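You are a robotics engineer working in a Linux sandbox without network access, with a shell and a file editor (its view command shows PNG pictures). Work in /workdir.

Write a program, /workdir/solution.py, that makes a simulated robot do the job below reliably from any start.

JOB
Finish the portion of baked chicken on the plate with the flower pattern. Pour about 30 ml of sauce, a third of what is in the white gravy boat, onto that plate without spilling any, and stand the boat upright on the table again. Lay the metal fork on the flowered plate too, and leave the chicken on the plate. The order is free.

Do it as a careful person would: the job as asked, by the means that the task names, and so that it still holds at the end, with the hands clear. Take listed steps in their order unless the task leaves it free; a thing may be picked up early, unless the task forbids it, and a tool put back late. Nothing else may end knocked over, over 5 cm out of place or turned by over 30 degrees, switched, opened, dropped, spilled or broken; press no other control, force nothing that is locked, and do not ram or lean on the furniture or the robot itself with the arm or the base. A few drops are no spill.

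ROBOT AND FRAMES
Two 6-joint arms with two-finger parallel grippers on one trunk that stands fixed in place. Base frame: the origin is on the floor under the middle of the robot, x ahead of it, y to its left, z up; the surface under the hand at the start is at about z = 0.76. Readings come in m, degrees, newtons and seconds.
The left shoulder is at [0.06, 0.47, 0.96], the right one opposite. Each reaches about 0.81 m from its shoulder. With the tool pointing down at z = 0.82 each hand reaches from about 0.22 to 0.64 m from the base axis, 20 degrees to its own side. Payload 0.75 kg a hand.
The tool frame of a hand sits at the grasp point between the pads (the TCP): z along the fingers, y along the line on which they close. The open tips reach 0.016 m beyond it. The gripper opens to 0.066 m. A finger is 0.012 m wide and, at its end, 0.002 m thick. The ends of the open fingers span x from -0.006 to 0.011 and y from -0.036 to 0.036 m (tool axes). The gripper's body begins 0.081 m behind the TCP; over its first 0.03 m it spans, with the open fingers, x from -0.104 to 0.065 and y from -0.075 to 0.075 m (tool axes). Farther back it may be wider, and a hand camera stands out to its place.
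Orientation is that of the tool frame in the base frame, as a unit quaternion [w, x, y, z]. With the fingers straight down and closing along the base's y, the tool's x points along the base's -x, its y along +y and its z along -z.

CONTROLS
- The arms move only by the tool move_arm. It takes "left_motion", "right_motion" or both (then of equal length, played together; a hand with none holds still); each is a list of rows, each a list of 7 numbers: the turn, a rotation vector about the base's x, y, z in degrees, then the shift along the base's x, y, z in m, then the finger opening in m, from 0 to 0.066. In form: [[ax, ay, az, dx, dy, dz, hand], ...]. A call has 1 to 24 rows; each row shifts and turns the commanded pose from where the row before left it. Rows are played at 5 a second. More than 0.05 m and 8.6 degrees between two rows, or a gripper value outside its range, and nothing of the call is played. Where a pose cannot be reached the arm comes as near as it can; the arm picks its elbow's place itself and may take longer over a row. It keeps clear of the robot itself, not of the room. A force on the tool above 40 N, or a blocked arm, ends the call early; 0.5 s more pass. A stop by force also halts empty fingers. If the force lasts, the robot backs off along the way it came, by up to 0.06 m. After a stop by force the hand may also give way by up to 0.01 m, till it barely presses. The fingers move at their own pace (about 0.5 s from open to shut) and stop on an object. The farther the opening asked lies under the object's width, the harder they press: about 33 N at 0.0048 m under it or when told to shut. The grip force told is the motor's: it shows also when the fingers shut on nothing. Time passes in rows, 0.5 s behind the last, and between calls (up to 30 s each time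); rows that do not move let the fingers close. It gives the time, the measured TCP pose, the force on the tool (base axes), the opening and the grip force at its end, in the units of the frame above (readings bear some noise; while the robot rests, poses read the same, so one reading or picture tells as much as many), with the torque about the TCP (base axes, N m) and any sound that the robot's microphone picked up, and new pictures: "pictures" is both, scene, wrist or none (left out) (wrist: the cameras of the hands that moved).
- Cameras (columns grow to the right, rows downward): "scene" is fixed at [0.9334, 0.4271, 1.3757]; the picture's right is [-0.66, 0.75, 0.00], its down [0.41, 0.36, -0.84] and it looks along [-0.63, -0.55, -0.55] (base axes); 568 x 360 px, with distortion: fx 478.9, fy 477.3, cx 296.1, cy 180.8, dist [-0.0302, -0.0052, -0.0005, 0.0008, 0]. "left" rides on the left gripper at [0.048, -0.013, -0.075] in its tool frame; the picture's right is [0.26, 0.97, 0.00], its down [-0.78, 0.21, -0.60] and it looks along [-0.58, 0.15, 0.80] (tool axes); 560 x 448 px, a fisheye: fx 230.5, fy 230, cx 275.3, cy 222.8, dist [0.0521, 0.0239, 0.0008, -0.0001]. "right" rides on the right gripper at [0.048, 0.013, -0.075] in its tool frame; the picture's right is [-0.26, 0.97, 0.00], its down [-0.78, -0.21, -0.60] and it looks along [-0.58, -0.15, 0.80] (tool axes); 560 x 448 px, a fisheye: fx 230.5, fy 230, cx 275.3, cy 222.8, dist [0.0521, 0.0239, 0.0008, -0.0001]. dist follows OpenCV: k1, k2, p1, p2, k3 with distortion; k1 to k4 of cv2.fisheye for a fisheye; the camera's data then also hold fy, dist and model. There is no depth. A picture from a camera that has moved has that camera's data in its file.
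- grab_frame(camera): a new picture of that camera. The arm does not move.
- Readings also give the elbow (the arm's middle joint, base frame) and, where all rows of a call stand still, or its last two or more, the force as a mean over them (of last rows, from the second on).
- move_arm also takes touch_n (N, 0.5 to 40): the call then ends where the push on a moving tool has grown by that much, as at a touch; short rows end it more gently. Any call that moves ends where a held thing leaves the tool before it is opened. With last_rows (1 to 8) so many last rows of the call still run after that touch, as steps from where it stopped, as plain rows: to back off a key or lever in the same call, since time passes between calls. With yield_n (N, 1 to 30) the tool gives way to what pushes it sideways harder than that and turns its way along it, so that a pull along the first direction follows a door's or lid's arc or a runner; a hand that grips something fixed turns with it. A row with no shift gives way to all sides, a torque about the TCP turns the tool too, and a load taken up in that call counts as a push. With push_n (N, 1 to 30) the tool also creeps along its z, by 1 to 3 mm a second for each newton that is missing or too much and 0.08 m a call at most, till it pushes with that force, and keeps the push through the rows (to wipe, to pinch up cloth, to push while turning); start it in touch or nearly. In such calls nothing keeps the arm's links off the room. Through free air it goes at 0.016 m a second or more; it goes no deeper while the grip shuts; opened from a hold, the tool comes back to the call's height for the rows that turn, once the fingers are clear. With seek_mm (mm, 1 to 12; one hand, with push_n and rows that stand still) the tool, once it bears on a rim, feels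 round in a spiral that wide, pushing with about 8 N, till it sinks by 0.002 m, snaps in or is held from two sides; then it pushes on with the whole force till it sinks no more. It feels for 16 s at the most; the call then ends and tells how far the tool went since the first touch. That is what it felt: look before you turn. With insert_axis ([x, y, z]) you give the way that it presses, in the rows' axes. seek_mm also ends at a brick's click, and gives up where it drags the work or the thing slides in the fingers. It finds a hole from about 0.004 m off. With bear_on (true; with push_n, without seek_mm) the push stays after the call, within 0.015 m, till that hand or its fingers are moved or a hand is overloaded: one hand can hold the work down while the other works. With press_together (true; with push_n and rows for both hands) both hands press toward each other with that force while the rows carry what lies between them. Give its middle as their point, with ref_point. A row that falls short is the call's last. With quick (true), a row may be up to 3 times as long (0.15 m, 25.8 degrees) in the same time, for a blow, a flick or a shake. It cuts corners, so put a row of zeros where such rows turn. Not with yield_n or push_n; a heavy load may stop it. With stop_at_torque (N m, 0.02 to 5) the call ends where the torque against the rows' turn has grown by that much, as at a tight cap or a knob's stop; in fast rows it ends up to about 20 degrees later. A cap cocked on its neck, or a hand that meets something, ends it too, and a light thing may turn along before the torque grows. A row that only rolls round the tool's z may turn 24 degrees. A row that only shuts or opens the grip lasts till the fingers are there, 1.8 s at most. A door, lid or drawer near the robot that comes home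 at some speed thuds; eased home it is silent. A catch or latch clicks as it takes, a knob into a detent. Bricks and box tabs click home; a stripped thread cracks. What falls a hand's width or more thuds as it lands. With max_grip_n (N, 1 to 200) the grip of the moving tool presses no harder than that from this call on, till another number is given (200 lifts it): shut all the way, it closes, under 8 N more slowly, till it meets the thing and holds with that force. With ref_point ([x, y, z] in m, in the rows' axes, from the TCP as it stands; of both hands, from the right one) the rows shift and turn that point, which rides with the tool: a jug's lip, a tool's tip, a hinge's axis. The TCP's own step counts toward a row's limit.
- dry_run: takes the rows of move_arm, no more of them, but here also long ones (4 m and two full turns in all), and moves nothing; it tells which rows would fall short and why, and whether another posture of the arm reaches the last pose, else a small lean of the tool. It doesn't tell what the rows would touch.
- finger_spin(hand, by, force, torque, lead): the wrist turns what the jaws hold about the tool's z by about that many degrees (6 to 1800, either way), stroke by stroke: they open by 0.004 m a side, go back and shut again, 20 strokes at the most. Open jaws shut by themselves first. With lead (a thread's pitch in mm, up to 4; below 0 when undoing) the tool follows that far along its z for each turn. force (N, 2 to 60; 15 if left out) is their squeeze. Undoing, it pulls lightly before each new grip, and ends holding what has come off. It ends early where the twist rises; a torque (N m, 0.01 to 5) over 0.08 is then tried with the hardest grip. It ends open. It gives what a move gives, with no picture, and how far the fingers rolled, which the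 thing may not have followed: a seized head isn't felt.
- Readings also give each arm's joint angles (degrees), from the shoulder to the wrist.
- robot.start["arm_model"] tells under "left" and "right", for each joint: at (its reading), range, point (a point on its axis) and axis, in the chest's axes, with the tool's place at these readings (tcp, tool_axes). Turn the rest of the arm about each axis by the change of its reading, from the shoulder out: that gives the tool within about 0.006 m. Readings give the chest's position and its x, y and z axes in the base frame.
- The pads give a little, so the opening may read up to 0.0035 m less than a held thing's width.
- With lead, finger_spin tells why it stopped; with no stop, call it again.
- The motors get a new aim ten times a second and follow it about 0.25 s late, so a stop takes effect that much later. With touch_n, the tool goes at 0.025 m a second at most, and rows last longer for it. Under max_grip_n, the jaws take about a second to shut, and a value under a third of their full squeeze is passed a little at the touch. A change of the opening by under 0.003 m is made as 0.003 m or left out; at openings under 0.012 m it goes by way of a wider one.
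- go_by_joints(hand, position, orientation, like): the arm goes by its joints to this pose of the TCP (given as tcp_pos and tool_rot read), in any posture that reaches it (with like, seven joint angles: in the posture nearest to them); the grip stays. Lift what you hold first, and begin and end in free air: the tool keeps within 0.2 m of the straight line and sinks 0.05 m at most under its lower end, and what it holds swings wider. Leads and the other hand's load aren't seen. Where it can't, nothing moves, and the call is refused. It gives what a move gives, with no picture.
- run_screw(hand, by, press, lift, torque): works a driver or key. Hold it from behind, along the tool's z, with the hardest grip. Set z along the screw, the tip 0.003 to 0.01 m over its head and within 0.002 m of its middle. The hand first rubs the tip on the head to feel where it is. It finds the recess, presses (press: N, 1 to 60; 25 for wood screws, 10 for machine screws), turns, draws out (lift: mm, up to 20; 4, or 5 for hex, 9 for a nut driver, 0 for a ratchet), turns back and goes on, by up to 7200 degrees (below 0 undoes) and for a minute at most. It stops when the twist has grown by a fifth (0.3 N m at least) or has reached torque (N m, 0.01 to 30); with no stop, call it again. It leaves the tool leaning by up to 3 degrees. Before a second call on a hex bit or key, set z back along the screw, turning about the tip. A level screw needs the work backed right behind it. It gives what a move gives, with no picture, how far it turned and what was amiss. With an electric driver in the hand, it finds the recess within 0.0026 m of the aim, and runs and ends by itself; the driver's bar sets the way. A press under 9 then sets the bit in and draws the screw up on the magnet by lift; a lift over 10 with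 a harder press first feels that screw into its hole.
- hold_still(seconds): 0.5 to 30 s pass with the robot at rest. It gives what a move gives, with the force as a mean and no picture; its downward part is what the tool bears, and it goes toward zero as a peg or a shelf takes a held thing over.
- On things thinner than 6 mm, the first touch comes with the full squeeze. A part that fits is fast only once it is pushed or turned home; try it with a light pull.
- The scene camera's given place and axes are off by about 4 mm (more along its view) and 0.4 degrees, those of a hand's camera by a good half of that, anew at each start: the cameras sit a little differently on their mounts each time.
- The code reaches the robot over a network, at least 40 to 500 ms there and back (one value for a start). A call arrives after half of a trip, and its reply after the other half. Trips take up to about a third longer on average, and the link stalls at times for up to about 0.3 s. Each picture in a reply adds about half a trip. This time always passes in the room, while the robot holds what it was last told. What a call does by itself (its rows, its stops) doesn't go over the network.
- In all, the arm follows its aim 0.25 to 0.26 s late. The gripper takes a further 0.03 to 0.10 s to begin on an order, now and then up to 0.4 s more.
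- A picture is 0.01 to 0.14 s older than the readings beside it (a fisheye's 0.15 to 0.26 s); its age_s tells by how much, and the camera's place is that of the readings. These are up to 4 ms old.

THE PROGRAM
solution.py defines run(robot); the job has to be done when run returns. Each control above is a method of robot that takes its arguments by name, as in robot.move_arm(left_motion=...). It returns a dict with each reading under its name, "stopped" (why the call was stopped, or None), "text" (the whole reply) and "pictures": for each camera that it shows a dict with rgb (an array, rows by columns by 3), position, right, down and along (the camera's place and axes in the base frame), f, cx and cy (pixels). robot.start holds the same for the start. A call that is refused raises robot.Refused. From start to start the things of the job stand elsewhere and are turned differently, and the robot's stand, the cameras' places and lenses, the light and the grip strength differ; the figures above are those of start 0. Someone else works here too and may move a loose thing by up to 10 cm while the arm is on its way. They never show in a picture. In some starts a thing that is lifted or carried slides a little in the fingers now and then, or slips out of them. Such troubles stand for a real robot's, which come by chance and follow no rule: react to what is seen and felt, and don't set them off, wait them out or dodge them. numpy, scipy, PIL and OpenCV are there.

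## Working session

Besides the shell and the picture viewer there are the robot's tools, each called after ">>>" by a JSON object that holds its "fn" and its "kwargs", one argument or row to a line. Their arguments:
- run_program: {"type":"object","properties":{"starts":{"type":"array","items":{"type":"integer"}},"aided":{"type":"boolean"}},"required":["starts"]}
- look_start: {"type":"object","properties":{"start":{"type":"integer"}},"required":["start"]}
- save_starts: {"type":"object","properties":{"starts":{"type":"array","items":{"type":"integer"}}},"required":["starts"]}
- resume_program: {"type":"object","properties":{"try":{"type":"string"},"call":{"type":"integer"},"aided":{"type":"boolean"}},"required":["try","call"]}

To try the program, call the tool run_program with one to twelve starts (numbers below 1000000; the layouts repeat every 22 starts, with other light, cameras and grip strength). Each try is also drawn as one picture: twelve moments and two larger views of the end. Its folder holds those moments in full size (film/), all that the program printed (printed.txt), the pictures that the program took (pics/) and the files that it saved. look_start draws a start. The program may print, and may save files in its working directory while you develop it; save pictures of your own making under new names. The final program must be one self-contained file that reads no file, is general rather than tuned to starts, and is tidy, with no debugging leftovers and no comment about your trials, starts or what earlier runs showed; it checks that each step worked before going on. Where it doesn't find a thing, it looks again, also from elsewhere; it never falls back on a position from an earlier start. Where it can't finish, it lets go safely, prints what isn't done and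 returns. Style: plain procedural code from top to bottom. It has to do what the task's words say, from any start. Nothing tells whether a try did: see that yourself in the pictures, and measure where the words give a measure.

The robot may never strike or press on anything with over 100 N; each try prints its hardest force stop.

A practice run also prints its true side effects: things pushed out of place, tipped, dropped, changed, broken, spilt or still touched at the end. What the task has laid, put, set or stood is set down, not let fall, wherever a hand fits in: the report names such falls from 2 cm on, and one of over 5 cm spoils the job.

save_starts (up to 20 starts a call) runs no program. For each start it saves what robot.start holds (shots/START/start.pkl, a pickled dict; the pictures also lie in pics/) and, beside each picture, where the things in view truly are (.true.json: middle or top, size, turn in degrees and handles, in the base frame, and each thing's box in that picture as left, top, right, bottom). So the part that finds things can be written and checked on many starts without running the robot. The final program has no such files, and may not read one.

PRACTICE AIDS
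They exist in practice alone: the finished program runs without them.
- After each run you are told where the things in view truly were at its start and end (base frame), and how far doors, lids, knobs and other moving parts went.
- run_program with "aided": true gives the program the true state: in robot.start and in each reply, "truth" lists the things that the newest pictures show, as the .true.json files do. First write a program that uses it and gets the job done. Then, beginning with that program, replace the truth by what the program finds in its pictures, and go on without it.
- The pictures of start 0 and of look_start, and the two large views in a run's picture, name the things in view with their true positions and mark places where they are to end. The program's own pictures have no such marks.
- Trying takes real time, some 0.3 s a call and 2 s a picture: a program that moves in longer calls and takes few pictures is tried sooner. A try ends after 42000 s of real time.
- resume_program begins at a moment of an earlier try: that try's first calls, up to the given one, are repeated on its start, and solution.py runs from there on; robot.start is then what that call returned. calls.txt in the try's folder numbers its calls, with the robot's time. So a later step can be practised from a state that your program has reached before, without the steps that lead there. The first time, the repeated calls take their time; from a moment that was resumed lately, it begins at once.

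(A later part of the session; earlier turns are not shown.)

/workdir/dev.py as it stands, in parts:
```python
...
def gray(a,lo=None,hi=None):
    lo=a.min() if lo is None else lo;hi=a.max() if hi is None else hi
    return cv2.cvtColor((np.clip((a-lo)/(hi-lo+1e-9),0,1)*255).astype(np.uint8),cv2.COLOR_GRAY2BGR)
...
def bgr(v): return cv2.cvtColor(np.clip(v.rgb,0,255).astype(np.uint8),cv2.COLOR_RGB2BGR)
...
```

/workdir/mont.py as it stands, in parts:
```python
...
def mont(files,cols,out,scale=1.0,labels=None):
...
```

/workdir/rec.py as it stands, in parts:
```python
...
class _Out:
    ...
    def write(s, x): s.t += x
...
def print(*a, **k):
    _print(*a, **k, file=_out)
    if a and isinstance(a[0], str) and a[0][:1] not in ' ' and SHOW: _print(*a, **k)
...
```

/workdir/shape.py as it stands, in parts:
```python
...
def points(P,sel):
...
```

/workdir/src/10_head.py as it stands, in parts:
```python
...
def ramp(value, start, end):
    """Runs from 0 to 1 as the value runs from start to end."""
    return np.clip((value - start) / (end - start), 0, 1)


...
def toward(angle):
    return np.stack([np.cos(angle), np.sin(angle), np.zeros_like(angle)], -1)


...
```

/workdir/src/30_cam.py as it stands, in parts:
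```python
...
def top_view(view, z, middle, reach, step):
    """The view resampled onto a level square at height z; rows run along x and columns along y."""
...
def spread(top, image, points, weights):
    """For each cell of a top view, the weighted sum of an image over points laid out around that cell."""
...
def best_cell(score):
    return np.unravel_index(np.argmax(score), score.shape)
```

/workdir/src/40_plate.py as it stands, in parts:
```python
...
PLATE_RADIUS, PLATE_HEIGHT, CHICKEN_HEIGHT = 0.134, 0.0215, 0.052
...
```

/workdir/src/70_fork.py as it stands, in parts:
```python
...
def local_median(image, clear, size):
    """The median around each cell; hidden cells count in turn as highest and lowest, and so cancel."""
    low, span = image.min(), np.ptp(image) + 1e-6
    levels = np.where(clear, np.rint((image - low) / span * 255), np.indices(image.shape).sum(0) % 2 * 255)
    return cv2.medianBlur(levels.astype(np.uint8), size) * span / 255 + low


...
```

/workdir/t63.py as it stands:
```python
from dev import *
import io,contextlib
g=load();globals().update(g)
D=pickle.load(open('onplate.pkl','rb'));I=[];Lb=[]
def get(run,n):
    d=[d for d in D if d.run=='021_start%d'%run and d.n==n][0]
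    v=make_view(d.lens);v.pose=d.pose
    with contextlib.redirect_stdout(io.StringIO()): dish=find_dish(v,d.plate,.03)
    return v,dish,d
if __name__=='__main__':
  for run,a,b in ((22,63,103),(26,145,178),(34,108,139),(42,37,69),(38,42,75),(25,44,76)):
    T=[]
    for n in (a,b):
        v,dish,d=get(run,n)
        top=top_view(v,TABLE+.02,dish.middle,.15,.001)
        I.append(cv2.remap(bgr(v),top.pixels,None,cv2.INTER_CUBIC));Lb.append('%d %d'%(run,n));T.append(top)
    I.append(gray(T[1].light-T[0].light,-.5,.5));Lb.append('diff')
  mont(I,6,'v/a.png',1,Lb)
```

View /workdir/v/a.png

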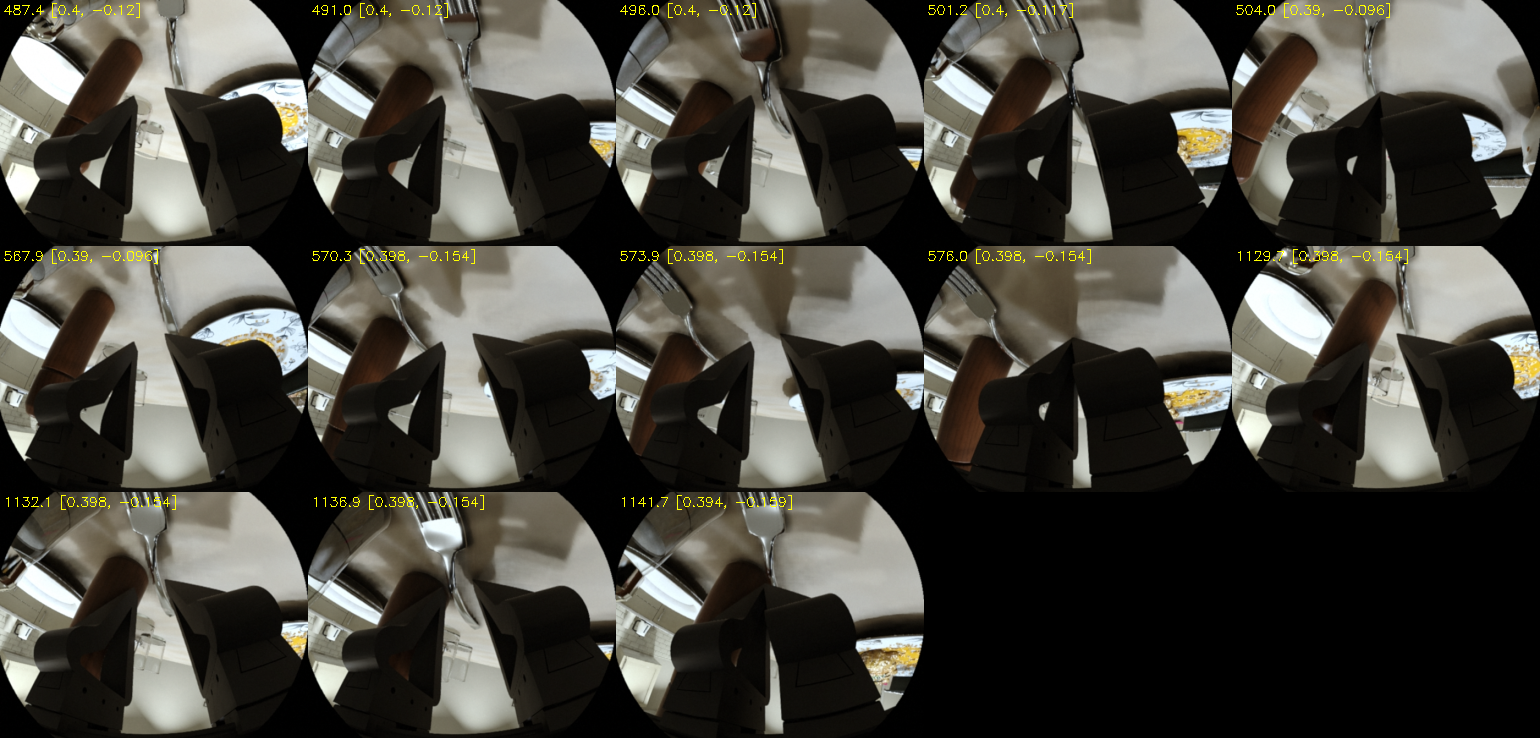

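```bash
cd /workdir; cat src/42_cal.py; sed -i 's/dish=find_dish(v,d.plate,.03)/dish=find_dish(v,d.plate,.12)/' t63.py; sed -i 's/(34,108,139),(42,37,69),(38,42,75),(25,44,76))/(34,108,139),(42,37,69),(38,42,75),(25,44,76))/; s/        top=top_view(v,TABLE+.02,dish.middle/        if dish is None: print("none",run,n);dish=SimpleNamespace(middle=d.plate)\n        top=top_view(v,TABLE+.02,dish.middle/' t63.py; python3 t63.py
```

```text
def find_plate(view, middle, reach, loose=False):
    """The plate's middle and points of its rim, or None. A loose fit allows for a camera that is not calibrated."""
    guess, score = search_plate(view, middle, reach)
    rim, tangents = AROUND * PLATE_RADIUS, np.cross(UP, AROUND)
    spread_of = [4 * DEG, 4 * DEG, 1e-5, 0.02, 0.02, 0.02] if loose else [0.4 * DEG, 0.4 * DEG, 1e-5, 0.01, 0.01, 0.003]
    change, points, share = fit_outline(view, view.white, lambda _: (lambda c: guess + place(nudge(c), rim), tangents),
                                        spread_of, 14 if loose else 6)
    print("   plate", round(score, 2), round(share, 2), len(points), (guess + change[3:]).round(4))  # DEV
    if score < 0.2 or share < (0.66 if loose else 0.55):
        return None
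    return guess + change[3:], points


def find_mount(arm, view):
    """How a hand's camera sits off its given place, from the outline of the open fingers; or None."""
    corners = np.array([[-14.5, 35.6, -35], [0.7, 31.8, 12.1], [10.2, 32, 12.6], [16.6, 44.2, -18]]) / 1000
    shares = np.r_[np.linspace(0, 0.93, 14), np.linspace(1.25, 1.75, 4), np.linspace(2.1, 2.99, 12)]
    sides = np.diff(corners, axis=0)[shares.astype(int)]
    points = corners[shares.astype(int)] + sides * (shares % 1)[:, None]
    points, tangents = np.r_[points, points * [1, -1, 1]], np.r_[-sides, sides * [1, -1, 1]]
    own = SimpleNamespace(lens=view.lens, pose=arm.camera, clear=np.ones_like(view.clear))
    change, _, share = fit_outline(own, -np.log(view.rgb.max(2) + 15), lambda _: (lambda c: place(nudge(c), points), tangents),
                                   [0.003] * 3 + [0.002] * 3, 14)
    return -change if share > 0.75 else None


def plate_views(arm, plate):
    """Poses from which an arm sees the plate from several sides, with the wrist turned differently."""
    poses = []
    for side, highest, roll in ((0, 75, 90), (40, 60, 180), (-40, 60, 180), (0, 55, -90),
                                (0, 60, 180), (-25, 65, 135), (25, 65, -135)):
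        for elevation in np.radians(np.arange(highest, 24, -4)):
            azimuth = bearing(arm.shoulder - plate) + side * DEG
            near = aimed_pose(plate, azimuth, elevation, 0.2, roll * DEG)
            pose = shifted(near, -near[:3, 2] * (raised(near) - near)[2, 3] / np.sin(elevation))
            if joint_room(arm, solve_joints(arm, pose, arm.home)) > 22 * DEG:
                poses.append(pose)
                break
    return poses


def solve_calibration(arm, plate, sights, first_mount):
    """The misfit, joint offsets and camera mount with which views of the plate's rim agree best."""
    spread_of = np.r_[np.radians([1.5, 1, 1, 3, 3, 3]), [0.003] * 3, [0.0004] * 3, 0.009, 0.009, 0.001,
                      np.tile([0.002] * 3 + [0.0007] * 3, len(sights))]

    def misfit(scaled):
        offsets, mount, shift, wobbles = np.split(scaled * spread_of, [6, 12, 15])
        parts = [scaled]
        for (view, rays), wobble in zip(sights, wobbles.reshape(-1, 6)):
            camera = camera_pose(arm, view, offsets, first_mount + mount + wobble)
            eye, rays = camera[:3, 3] - [*plate[:2], TABLE + PLATE_HEIGHT] - shift, rays @ camera[:3, :3].T
            parts.append((np.linalg.norm(eye - rays * eye[2] / rays[:, 2:], axis=1) - PLATE_RADIUS) / 0.0016)
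        return np.concatenate(parts)

    fit = least_squares(misfit, np.zeros(len(spread_of)))
    offsets, mount, shift, _ = np.split(fit.x * spread_of, [6, 12, 15])
    print("   cal", arm.hand, len(sights), "cost", round(2 * fit.cost, 1), (offsets / DEG).round(1), ((first_mount + mount)[3:] * 1000).round(1), (plate + shift).round(4))  # DEV
    return 2 * fit.cost, offsets, first_mount + mount


def calibrate(arm, plate):
    """Find the offsets of an arm's joints and of its camera's mount, taking views of the plate till enough agree."""
    sights, mounts, poses = [], [], plate_views(arm, plate)
    for count, pose in enumerate(poses, 1):
        travel(arm, pose)
        view = take_view(arm.robot, arm)
        seen, mount = find_plate(view, plate, 0.08, loose=True), find_mount(arm, view)
        mounts += [] if mount is None else [mount]
        sights += [(view, unit(place(np.linalg.inv(view.pose), seen[1])))] if seen else []
        enough = 4 if count < len(poses) else 3
        if mounts and len(sights) >= enough:
            misfit, offsets, mount = min((solve_calibration(arm, plate, chosen, np.median(mounts, axis=0))
                                          for chosen in combinations(sights, enough)), key=lambda fit: fit[0])
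            if misfit < 90:
                arm.offsets, arm.mount, arm.calibrated = offsets, mount, True
                return restart_goal(arm)
```

View /workdir/v/a.png

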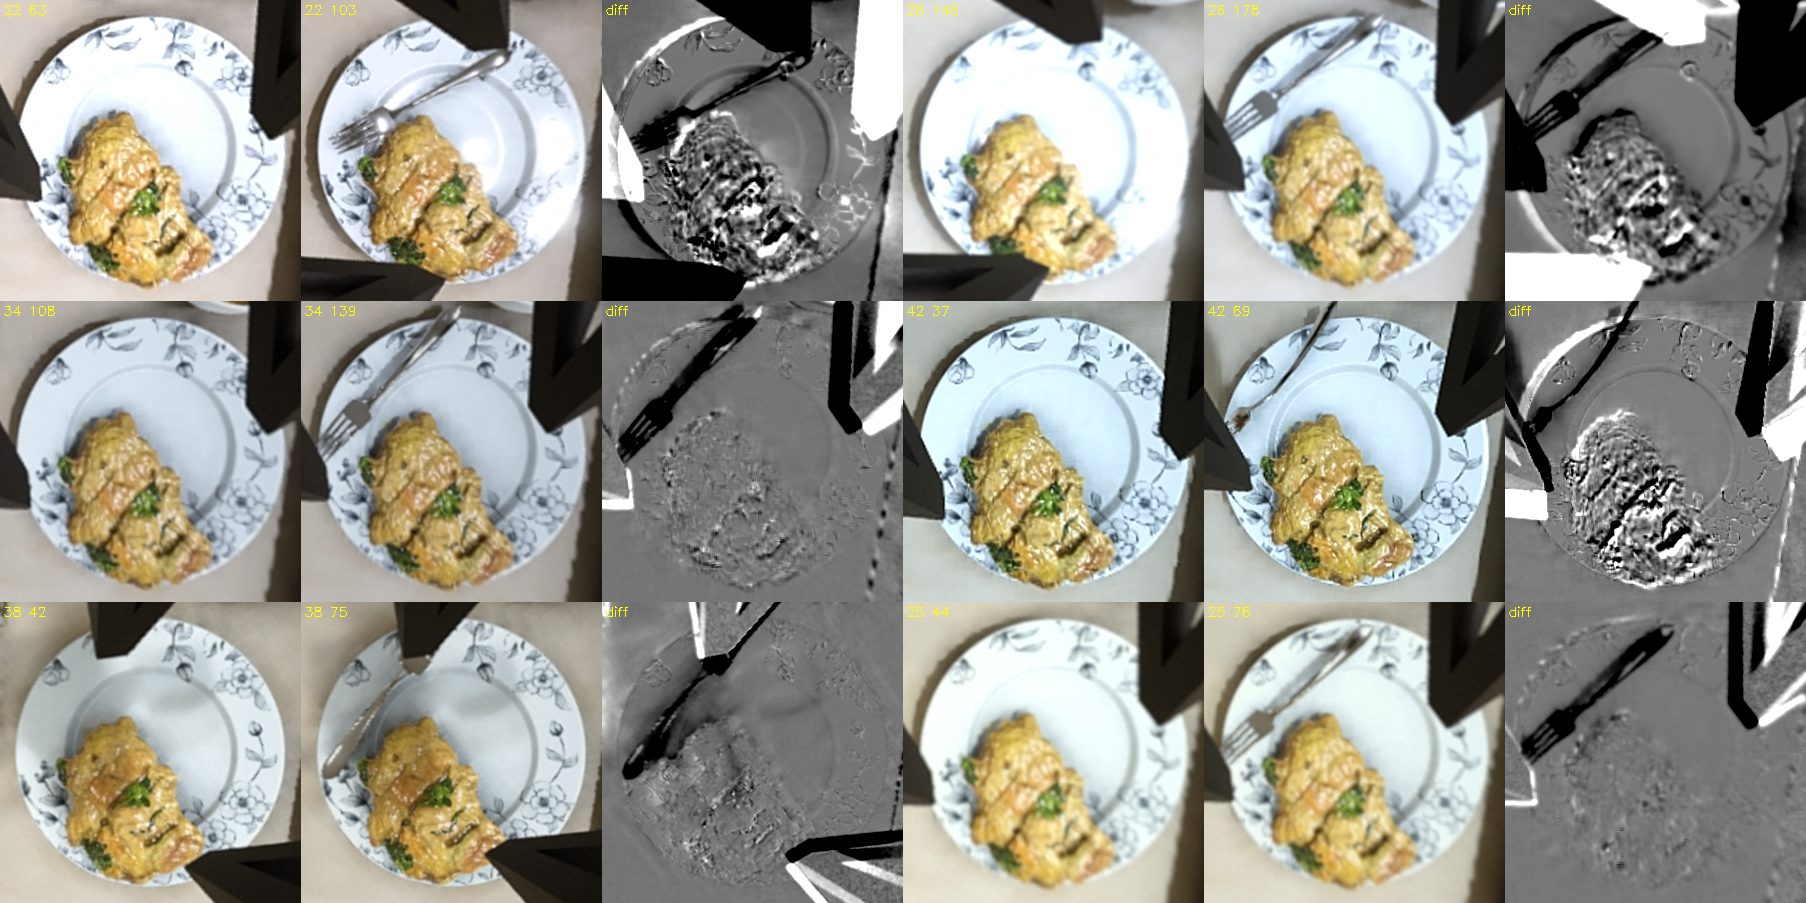

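```bash
cd /workdir; cat > t64.py <<'E'
from t63 import *
def see_fork_on_plate(bare, dish):
    before, top = (top_view(seen.view, seen.middle[2] - 0.003, seen.middle, PLATE_RADIUS, 0.002) for seen in (bare, dish))
    radius = np.linalg.norm((top.points - dish.middle)[..., :2], axis=2)
    china = radius < PLATE_RADIUS - 0.004
    for seen in (before, top):
        china &= seen.clear & (seen.warmth < np.percentile(seen.warmth[radius < PLATE_RADIUS], 30) + 0.45)
    darker = cv2.erode(before.light, np.ones((3, 3))) - top.light
    streak = ramp(darker - local_median(darker, china, 35), 0.08, 0.25) * china
    wide, found = cv2.dilate(streak, np.ones((3, 3))), []
    x = np.arange(-0.096, 0.097, 0.002)
    for heading in np.radians(np.arange(0, 180, 3)):
        spine = np.outer(x, toward(heading))
        flanks = np.concatenate([spine + side * toward(heading + np.pi / 2) for side in (-0.02, 0.02)])
        score = spread(top, 1.5 * wide - 0.5 * china, spine, 1 / len(spine)) - spread(top, streak, flanks, 1 / len(flanks))
        cell = best_cell(score)
        found.append((score[cell], radius[cell], spine + top.points[cell] - dish.middle))
    return max(found, key=lambda entry: entry[0])+(streak,china)
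I=[];Lb=[]
for run in sorted({d.run for d in D}):
    L=[d for d in D if d.run==run];S=[]
    for d in L:
        v,dish,_=get(int(run[9:]),d.n)
        if dish: dish.view=v;dish.r=np.linalg.norm((np.array(d.fork['centre'])-d.plate)[:2]);dish.d=d;S.append(dish)
    B=[s for s in S if s.r>.15]
    if not B: continue
    res=[]
    for s in S:
      for b in B[-2:]:
        if s is b: continue
        sc,r,sp,st,ch=see_fork_on_plate(b,s)
        err=np.linalg.norm(sp.mean(0)[:2]-(np.array(s.d.fork['centre'])-s.d.plate)[:2])
        res.append('%d%s%s %.2f/%.3f%s'%(s.d.n,s.d.hand[0],b.d.hand[0],sc,r,' ABSENT' if s.r>.15 else '(%d)'%(err*1000)))
        if (s.r<.15 and sc<.5) or (s.r>.15 and sc>.2):
            top=top_view(s.view,s.middle[2]-.003,s.middle,PLATE_RADIUS,.002)
            I+=[cv2.remap(bgr(s.view),top.pixels,None,cv2.INTER_CUBIC),gray(st+.3*ch,0,1.3)];Lb+=[run[9:]+' %d'%s.d.n,'%.2f'%sc]
    print(run,' | '.join(res))
if I: mont(I[:32],8,'v/a.png',1.6,Lb)
E
python3 t64.py
```

```text
021_start22 36rr 0.19/0.114 ABSENT | 63rr 0.18/0.161 ABSENT | 103rr 0.96/0.059(1) | 103rr 0.96/0.062(9) | 107rr 0.94/0.059(5) | 107rr 0.93/0.060(4) | 115lr 0.84/0.067(22) | 115lr 0.86/0.066(18) | 195lr 0.84/0.065(15) | 195lr 0.87/0.065(15)
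021_start25 37lr 0.44/0.086 ABSENT | 44rl 0.44/0.128 ABSENT | 76rl 0.81/0.081(3) | 76rr 1.01/0.082(3) | 84ll 0.58/0.085(3) | 84lr 1.01/0.088(5) | 163ll 0.56/0.085(3) | 163lr 1.01/0.091(9) | 171ll 0.71/0.082(1) | 171lr 1.00/0.089(9) | 173ll 0.67/0.087(17) | 173lr 0.97/0.087(7) | 175ll 0.72/0.081(3) | 175lr 1.01/0.087(7)
021_start26 38lr 0.32/0.104 ABSENT | 38lr 0.33/0.104 ABSENT | 110rr 0.08/0.142 ABSENT | 145rr 0.15/0.168 ABSENT | 178rr 0.87/0.090(3) | 178rr 0.88/0.089(9) | 191lr 0.59/0.124(50) | 191lr 0.61/0.124(50) | 211lr 0.66/0.092(12) | 211lr 0.69/0.092(12) | 245lr 0.52/0.100(29) | 245lr 0.51/0.100(29) | 247lr 0.85/0.092(20) | 247lr 0.87/0.092(12) | 255lr 0.70/0.093(26) | 255lr 0.73/0.092(9) | 342lr 0.66/0.092(1) | 342lr 0.68/0.091(7) | 355lr 0.72/0.094(31) | 355lr 0.74/0.092(23) | 375lr 0.70/0.092(20) | 375lr 0.73/0.092(20)
021_start27 86lr 0.80/0.106(4) | 117rr 0.95/0.098(14) | 122lr 0.80/0.106(20) | 151lr 0.83/0.106(4) | 178rr 0.93/0.098(17) | 180rr 0.95/0.098(6) | 185lr 0.80/0.105(12) | 202lr 0.81/0.106(11) | 222lr 0.73/0.111(29) | 249rr 0.94/0.098(14) | 251rr 0.95/0.098(14)
021_start29 65rr 0.88/0.090(29) | 73lr 0.81/0.095(10) | 155lr 0.81/0.091(13)
021_start30 64rr 0.89/0.089(5) | 72lr 0.78/0.099(8) | 152lr 0.77/0.098(18)
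021_start31 68rr 1.01/0.081(3) | 76lr 0.98/0.084(2) | 156lr 0.95/0.086(4)
021_start34 36lr 0.49/0.115 ABSENT | 108rl 0.42/0.102 ABSENT | 139rl 0.81/0.090(16) | 139rr 1.00/0.089(9) | 152ll 0.58/0.118(54) | 152lr 0.85/0.098(15) | 172ll 0.54/0.114(52) | 172lr 0.68/0.101(41) | 198rl 0.86/0.089(13) | 198rr 0.98/0.092(7) | 212ll 0.59/0.114(51) | 212lr 0.74/0.098(5) | 232ll 0.73/0.096(1) | 232lr 0.84/0.098(5) | 257ll 0.70/0.105(24) | 257lr 0.90/0.098(13) | 261ll 0.75/0.093(18) | 261lr 0.96/0.092(7) | 266rl 0.82/0.091(7) | 266rr 0.98/0.092(7) | 268rl 0.84/0.089(11) | 268rr 0.98/0.092(7)
021_start35 36rr 0.29/0.119 ABSENT | 36rl 0.50/0.106 ABSENT | 56rl 0.50/0.109 ABSENT | 63lr 0.60/0.113 ABSENT | 99lr 0.96/0.086(7) | 99ll 0.82/0.086(7) | 107lr 0.88/0.085(10) | 107ll 0.79/0.084(5) | 190lr 0.85/0.089(11) | 190ll 0.79/0.086(7)
021_start38 35rl 0.47/0.105 ABSENT | 42lr 0.26/0.115 ABSENT | 75lr 0.80/0.094(38) | 75ll 0.80/0.087(13) | 83lr 0.79/0.094(38) | 83ll 0.80/0.087(13) | 165lr 0.81/0.095(43) | 165ll 0.78/0.089(22) | 173lr 1.01/0.090(7) | 173ll 0.86/0.085(20) | 175lr 0.77/0.096(47) | 175ll 0.78/0.087(7) | 177lr 1.01/0.087(3) | 177ll 0.90/0.084(2)
021_start42 69rr 0.85/0.105(20) | 131rr 0.86/0.100(5) | 133rr 0.90/0.100(13) | 192lr 0.54/0.113(4) | 219rr 0.85/0.101(26) | 251rr 1.00/0.087(3) | 259lr 0.81/0.092(10)
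```

View /workdir/v/a.png

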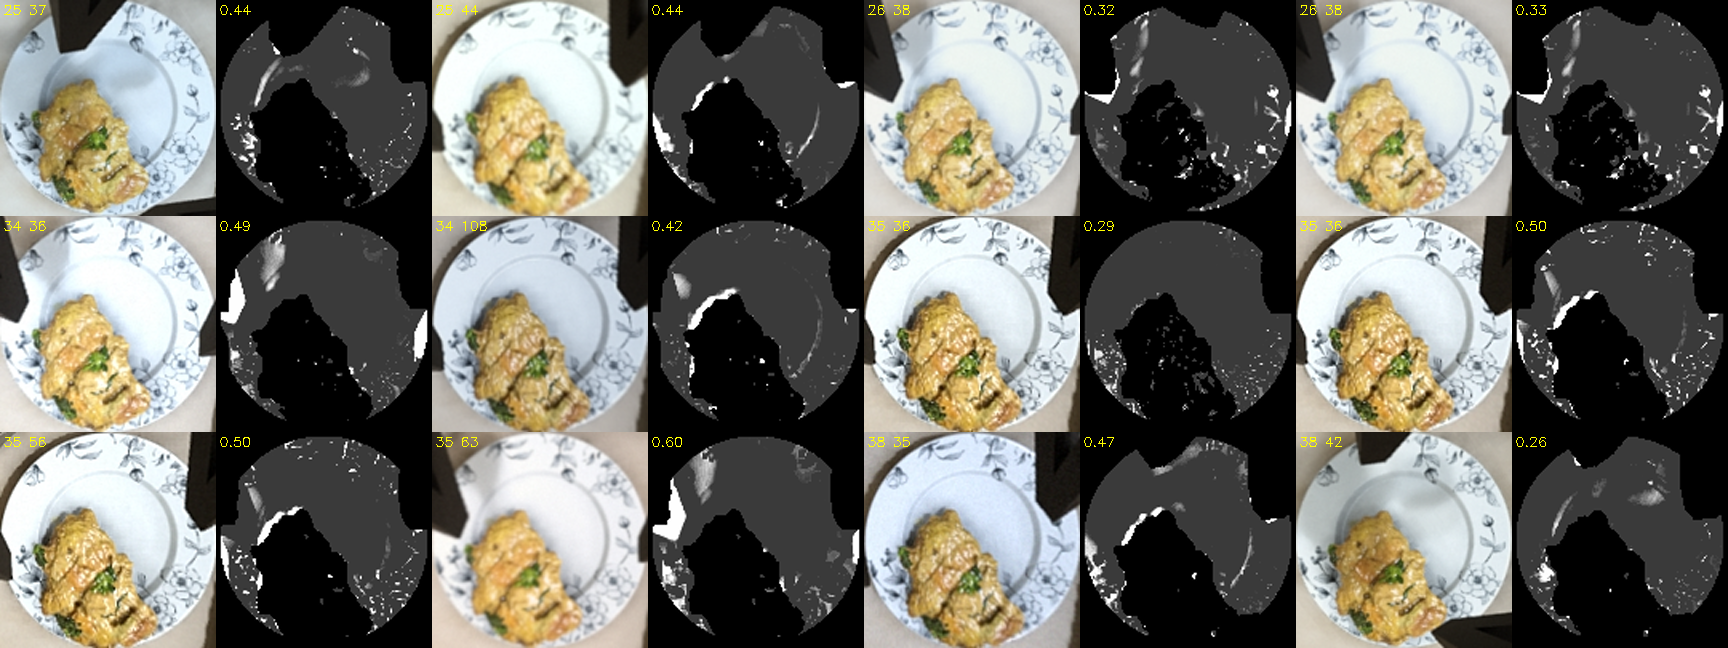

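```bash
cd /workdir; python3 - <<'E'
s=open('t64.py').read()
a=s.index("    china = radius");b=s.index("    wide, found")
s=s[:a]+'''    china = radius < PLATE_RADIUS + 0.002
    for seen in (before, top):
        hidden = cv2.morphologyEx(1.0 * (seen.light < np.median(seen.light[china]) - 0.9), cv2.MORPH_OPEN, np.ones((3, 3)))
        china &= seen.clear & (seen.warmth < np.percentile(seen.warmth[radius < PLATE_RADIUS], 30) + 0.45) & (hidden < HID)
    china = cv2.erode(cv2.morphologyEx(1.0 * china, cv2.MORPH_CLOSE, np.ones((3, 3))), np.ones((7, 7))) > 0
    darker = cv2.erode(cv2.GaussianBlur(before.light, (0, 0), 0.8), np.ones((3, 3))) - cv2.GaussianBlur(top.light, (0, 0), 0.8)
    streak = ramp(darker - local_median(darker, china, 35), 0.08, 0.22) * china
'''+s[b:]
s=s.replace("def see_fork","import sys;HID=float(sys.argv[1])\ndef see_fork")
s=s.replace("    print(run,' | '.join(res))","    ALL+=res")
s=s.replace("I=[];Lb=[]","I=[];Lb=[];ALL=[]")
s+='''
import re
for kind in ('same','cross'):
  for ab in (True,False):
    X=[(float(r.split()[1].split('/')[0]),r) for r in ALL if ('ABSENT' in r)==ab and (r.split()[0][-1]==r.split()[0][-2])==(kind=='same')]
    X.sort(reverse=ab);print(kind,'absent' if ab else 'present',len(X),[x[1] for x in X[:8]])
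print(sorted([(float(r.split('/')[1][:5]),r) for r in ALL if 'ABS' not in r])[-8:])
'''
open('t64.py','w').write(s)
E
python3 t64.py 2; python3 t64.py 0.5
```

```text
same absent 5 ['145rr 0.11/0.117 ABSENT', '63rr 0.08/0.138 ABSENT', '110rr 0.08/0.089 ABSENT', '36rr 0.07/0.113 ABSENT', '36rr 0.05/0.152 ABSENT']
same present 44 ['172ll 0.39/0.097(17)', '152ll 0.46/0.115(49)', '84ll 0.47/0.128(90)', '175ll 0.49/0.126(84)', '163ll 0.50/0.102(48)', '173ll 0.50/0.102(48)', '171ll 0.53/0.093(27)', '212ll 0.57/0.098(3)']
cross absent 11 ['63lr 0.50/0.118 ABSENT', '36lr 0.40/0.115 ABSENT', '44rl 0.38/0.133 ABSENT', '35rl 0.36/0.136 ABSENT', '56rl 0.35/0.131 ABSENT', '37lr 0.32/0.101 ABSENT', '36rl 0.32/0.133 ABSENT', '38lr 0.30/0.141 ABSENT']
cross present 59 ['245lr 0.35/0.098(7)', '245lr 0.36/0.100(9)', '76rl 0.40/0.129(103)', '192lr 0.47/0.113(6)', '172lr 0.53/0.111(56)', '191lr 0.59/0.119(44)', '191lr 0.60/0.119(44)', '342lr 0.63/0.091(4)']
[(0.111, '172lr 0.53/0.111(56)'), (0.113, '192lr 0.47/0.113(6)'), (0.115, '152ll 0.46/0.115(49)'), (0.119, '191lr 0.59/0.119(44)'), (0.119, '191lr 0.60/0.119(44)'), (0.126, '175ll 0.49/0.126(84)'), (0.128, '84ll 0.47/0.128(90)'), (0.129, '76rl 0.40/0.129(103)')]
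same absent 5 ['63rr 0.08/0.124 ABSENT', '145rr 0.08/0.091 ABSENT', '36rr 0.07/0.113 ABSENT', '110rr 0.07/0.112 ABSENT', '36rr 0.04/0.144 ABSENT']
same present 44 ['172ll 0.31/0.097(87)', '152ll 0.44/0.099(9)', '84ll 0.46/0.111(65)', '173ll 0.48/0.111(65)', '175ll 0.49/0.088(7)', '163ll 0.50/0.115(71)', '171ll 0.53/0.118(77)', '212ll 0.57/0.103(19)']
cross absent 11 ['35rl 0.30/0.136 ABSENT', '36lr 0.28/0.142 ABSENT', '44rl 0.27/0.122 ABSENT', '37lr 0.24/0.079 ABSENT', '56rl 0.19/0.125 ABSENT', '42lr 0.18/0.118 ABSENT', '38lr 0.18/0.122 ABSENT', '38lr 0.17/0.124 ABSENT']
cross present 59 ['245lr 0.35/0.098(7)', '245lr 0.37/0.100(9)', '191lr 0.42/0.118(68)', '191lr 0.44/0.118(71)', '192lr 0.46/0.112(4)', '76rl 0.47/0.087(24)', '172lr 0.52/0.111(56)', '86lr 0.53/0.105(21)']
[(0.111, '172lr 0.52/0.111(56)'), (0.111, '173ll 0.48/0.111(65)'), (0.111, '84ll 0.46/0.111(65)'), (0.112, '192lr 0.46/0.112(4)'), (0.115, '163ll 0.50/0.115(71)'), (0.118, '171ll 0.53/0.118(77)'), (0.118, '191lr 0.42/0.118(68)'), (0.118, '191lr 0.44/0.118(71)')]
```

```bash
cd /workdir; grep -h "^   gap\|^   laid\|Interr" runs/021*/out.txt runs/020*/out.txt runs/019*/out.txt | cut -c1-110 | awk '{printf "%s;", $0} END {print ""}' | sed 's/   */ /g; s/; gap/\ngap/g' | cut -c1-220 | head -70; cat src/75_turn.py src/52_sauce.py
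```

```text
 gap 0.001; laid [ 0.7 -1.5 -0.4] 0.001 [ 0.3295 -0.1109 0.76 ];Interrupted: the fingers did not close on the fork's handle.
gap 0.0058; laid [1.4 0.4 3. ] 0.0031 [ 0.4709 -0.0375 0.7835];Interrupted: the fork is not to be seen where it was laid.
gap 0.0059; laid [ 0.5 -0.9 -2.6] 0.0059 [0.4784 0.0347 0.7839]
gap 0.0133
gap 0.0071; laid [0. 0. 0.] 0.0 [ 0.3937 -0.1251 0.7787];Interrupted: the right arm was stopped: stopped in row 5 (right hand): the held thing left the tool; the comma
gap 0.0065; laid [-1.1 1.7 1. ] 0.0031 [ 0.4738 -0.0022 0.7835];Interrupted: the fork is not to be seen where it was laid.;Interrupted: the fork is no longer where it was.;Interrupted: no arm can bring the fork to the pl
gap 0.0066; laid [-2.8 0.5 -4.8] 0.0009 [ 0.531 -0.0137 0.7985];Interrupted: the fork has slipped out of the fingers.;Interrupted: no arm can bring the fork to the plate.;Interrupted: no arm can bring the fork to the pla
gap 0.0054; laid [ 0.8 -0.6 -0.8] 0.0053 [ 0.4858 -0.0658 0.7839]
gap 0.0041; laid [-2.1 -1.1 -3.2] 0.0037 [ 0.4843 -0.1173 0.7843]
gap 0.0068; laid [-0.3 -0.2 1.3] 0.0068 [0.5176 0.003 0.7835]
gap 0.0133
gap 0.0048; laid [-1.3 0.4 0.1] 0.0016 [ 0.4766 -0.0061 0.7839];Interrupted: the fork is not to be seen where it was laid.;Interrupted: no arm can bring the fork to the plate.
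gap 0.0061; laid [-0.4 0.5 -1.7] 0.006 [ 0.4825 -0.0116 0.7839];Interrupted: the fork is not to be seen where it was laid.;Interrupted: the fork is no longer where it was.
gap 0.0073; laid [ 1.3 -2.2 1.3] 0.007 [ 0.5415 -0.0153 0.7839]
gap 0.0062; laid [0.5 1.1 1.3] 0.0062 [0.4892 0.0967 0.7839]
gap 0.0055; laid [0.6 1.3 1.2] 0.0055 [0.4863 0.0347 0.7839]
gap 0.0062; laid [-0.2 0.3 -0.1] 0.003 [ 0.4745 -0.0651 0.7843];Interrupted: the fork is not to be seen where it was laid.
gap 0.0081; laid [-1. -0.4 2.2] 0.0027 [ 0.4665 -0.0514 0.7839];Interrupted: the fork is not to be seen where it was laid.
gap 0.0051; laid [-1.5 0.1 1.9] 0.0051 [ 0.4612 -0.043 0.7839];Interrupted: the fork is no longer where it was.
gap 0.0075; laid [-0.4 1.1 1.5] 0.0075 [0.4824 0.0457 0.7817]
gap 0.0115;Interrupted: the fork is no longer where it was.
gap 0.0137; laid [0. 0. 0.] 0.0 [ 0.4547 -0.1496 0.7738];Interrupted: the right arm was stopped: stopped in row 5 (right hand): the held thing left the tool; the comma
gap 0.0104; laid [-0.3 -0.8 -0.3] 0.0097 [0.4777 0.0526 0.7817]
gap 0.006; laid [ 0.2 -0.3 -0.3] 0.006 [0.4852 0.0899 0.7817];Interrupted: the right arm was stopped: stopped in row 6 (right hand): the force on the tool passed its limit 
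gap 0.0129
gap 0.0057; laid [0. 0. 0.] 0.0 [ 0.3891 -0.067 0.8008];Interrupted: the right arm was stopped: stopped in row 6 (right hand): the held thing left the tool; the comma
gap 0.0; laid [ 0.1 0.2 -3.4] 0.0 [ 0.3788 -0.0926 0.76 ];Interrupted: the fingers did not close on the fork's handle.;Interrupted: no arm can bring the fork to the plate.;Interrupted: no arm can bring the fork to the pl
gap 0.0061; laid [0. 0. 0.] 0.0 [ 0.3905 -0.1577 0.777 ];Interrupted: the right arm was stopped: stopped in row 5 (right hand): the held thing left the tool; the comma;Interrupted: no arm can bring the fork to the plate.
gap 0.0067; laid [ 2.5 -1.8 -1.5] 0.0064 [0.5346 0.0483 0.7817]
gap 0.007; laid [ 0.8 -0. -1. ] 0.0013 [0.4715 0.0065 0.7817];
# ---------------------------------------------------------------- turning the boat round
# A boat whose handle points where no arm can pour from is slid round on its foot, held by the handle from above.

TURN_GRIPS = [make_pose([-0.082, 0, 0.053] - axes @ FINGERTIPS, axes)
              for axes in (turn([0, np.pi, 0]), turn([np.pi, 0, 0]))]


def turning_way(boat, middle, swing):
    """The boat's poses as it slides to a place and turns there about the middle of its bowl."""
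    start, bowl = place(boat, BOAT_BOWL), make_pose(-BOAT_BOWL)
    way = [level_pose(start + share * (middle - start), TABLE, bearing(boat[:, 0])) @ bowl for share in (0, 0.5)]
    return way + [level_pose(middle, TABLE, bearing(boat[:, 0]) + share * swing) @ bowl for share in np.linspace(0, 1, 19)]


def way_down(arm, pose):
    """Poses that lead down to a grip from high up and nearer to the arm's shoulder."""
    nearer = 0.08 * toward(bearing(arm.shoulder - pose[:3, 3]))
    return [raised(shifted(pose, nearer)), shifted(pose, UP * 0.07)]


def plan_turn(arms, boat, dish, fork, posts):
    """The arm, grip and way that turn the boat beside the plate, clear of everything, to where it can be poured."""
    bowl, options = place(boat, BOAT_BOWL), []
    things = np.reshape(posts + [[x, y, 0.014, 0.015] for x, y, _ in place(fork, FORK_SPINE[::3])], (-1, 4))
    outline = np.r_[BOAT_RIM[::5], BOAT_HANDLE(range(8))]
    for radius, side, swing in product((0.21, 0.222), np.radians(np.arange(-36, 37, 6)), np.radians(np.arange(-195, 196, 15))):
        middle = dish.middle + radius * toward(bearing(bowl - dish.middle) + side)
        way = turning_way(boat, middle, swing)
        askew = wrap(bearing(way[-1][:, 0]) - bearing(dish.middle - middle))
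        if abs(askew) < 85 * DEG and middle[0] > min(bowl[0], dish.middle[0] - 0.205):
            swept = np.concatenate([place(pose, outline)[:, :2] for pose in way[1:]])
            room = np.min(KDTree(swept).query(things[:, :2])[0] - things[:, 2])
            if room > 0.006:
                cost = (max(0, 0.03 - room) / 0.008) ** 2 + (np.linalg.norm((middle - bowl)[:2]) / 0.06) ** 2
                cost += (max(0, 0.24 - np.linalg.norm((middle - fork[:3, 3])[:2])) / 0.015) ** 2 + (swing / np.pi) ** 2 * 3
                options.append((cost, way))

    def best_hold(way):
        return min(((strain(arm, way_down(arm, boat @ grip) + [pose @ grip for pose in way], BOAT_GAP, posts), arm, grip)
                    for arm, grip in product(arms, TURN_GRIPS)), key=lambda hold: hold[0])

    def effort(way):
        pouring = min(plan_pour(arm, way[-1], dish, posts, 14)[1] for arm in arms)
        return np.inf if pouring > 14 else max(0, pouring - 6) + best_hold(way)[0]

    way = cheapest(options, effort)[0]
    if way is None:
        raise Trouble("there is no room to turn the boat")
    return *best_hold(way)[1:], way


def turn_boat(arms, views, boat, dish, posts):
    arm, grip, way = plan_turn(arms, boat, dish, find_fork(arms, views, dish), posts)
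    print("   turn plan", arm.hand, (way[-1][:2, 3] - dish.middle[:2]).round(3), round(bearing(way[-1][:, 0]) / DEG))  # DEV
    shift = look_at_dish(arm, dish)[1].middle - dish.middle
    boat = look_at_boat(arm, boat)[1]
    travel(arm, way_down(arm, boat @ grip)[0], BOAT_GAP)
    for height in (0.07, 0.03):
        boat = hover_at_boat(arm, boat, shifted(grip, UP * height))[1]
    move(arm, boat @ grip, speed=0.04)
    settle(arm, 0.0015)
    try:
        squeeze(arm)
        print("   gap", finger_gap(arm))  # DEV
        if not holds_something(arm):
            raise Trouble("the fingers did not close on the boat's handle")
        for pose in way[1:]:
            move(arm, shifted(pose, [shift[0], shift[1], boat[2, 3] - TABLE]) @ grip, speed=0.04, spin=15 * DEG)
            settle(arm, 0.004, 1)
            take_view(arm.robot, arm)  # DEV
            print("   turning", ((hand_pose(arm) - arm.goal)[:3, 3] * 1000).round(1), finger_gap(arm), arm.robot.truth.get("gravy boat"))  # DEV
    finally:
        play(arm, [], gap=BOAT_GAP, rest=2)
        move(arm, shifted(arm.goal, UP * 0.05), speed=0.06)


BOAT_INSIDE = boat_shell([[0, 0, 0.0078], [0.53, 0, 0.0078], [0.655, 0, 0.0117], [0.748, 0, 0.0196], [0.855, 0, 0.0276],
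                          [0.955, 0, 0.0376], [0.965, 0, 0.0496], [0.92, 0.2, 0.0616], [0.96, 1, BOAT_HEIGHT]], 240)
BOAT_PATCHES = np.cross(np.gradient(BOAT_INSIDE, axis=1), np.gradient(BOAT_INSIDE, axis=0))


def volume_under(boat, level):
    """Millilitres that the boat holds up to a height in the base frame."""
    depth = np.maximum(level - place(boat, BOAT_INSIDE[::3, ::3])[..., 2], 0)
    return -9e6 * np.sum(depth * (BOAT_PATCHES[::3, ::3] @ boat[2, :3]))


def see_sauce(view, boat):
    """Millilitres of sauce in the boat, from the height up to which its inside looks yellow."""
    points = BOAT_INSIDE[:-1] + np.diff(BOAT_INSIDE, axis=0) * (np.arange(240) * 0.618 % 1)[:, None]
    sight = place(np.linalg.inv(boat), view.pose[:3, 3]) - points
    opening = points + sight * (BOAT_HEIGHT - points[..., 2:]) / sight[..., 2:]
    seen = np.hypot((opening[..., 0] - 0.013) / 0.0679, opening[..., 1] / 0.0443) < 0.9
    points = place(boat, points[seen])
    pixels, order = project(view, points), np.argsort(points[:, 2])
    yellow = np.clip((sample(view.sauce, pixels) - 0.56) / 0.15, -1, 1) * sample(view.clear, pixels)
    yellow *= np.linalg.norm(BOAT_PATCHES[:-1][seen], axis=1)
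    return volume_under(boat, points[order[np.argmax(np.cumsum(yellow[order]))], 2])


def outflow(boat, volume):
    """Millilitres a second in which the thick sauce runs over the lip."""
    above_lip = volume - volume_under(boat, place(boat, BOAT_LIP)[2])
    return (max(above_lip - 10.5, 0) / 23.5) ** 2.2


def tilt_for(volume, flow):
    return brentq(lambda tilt: outflow(make_pose(axes=turn([0, tilt, 0])), volume) - flow, 0, 90 * DEG)
```

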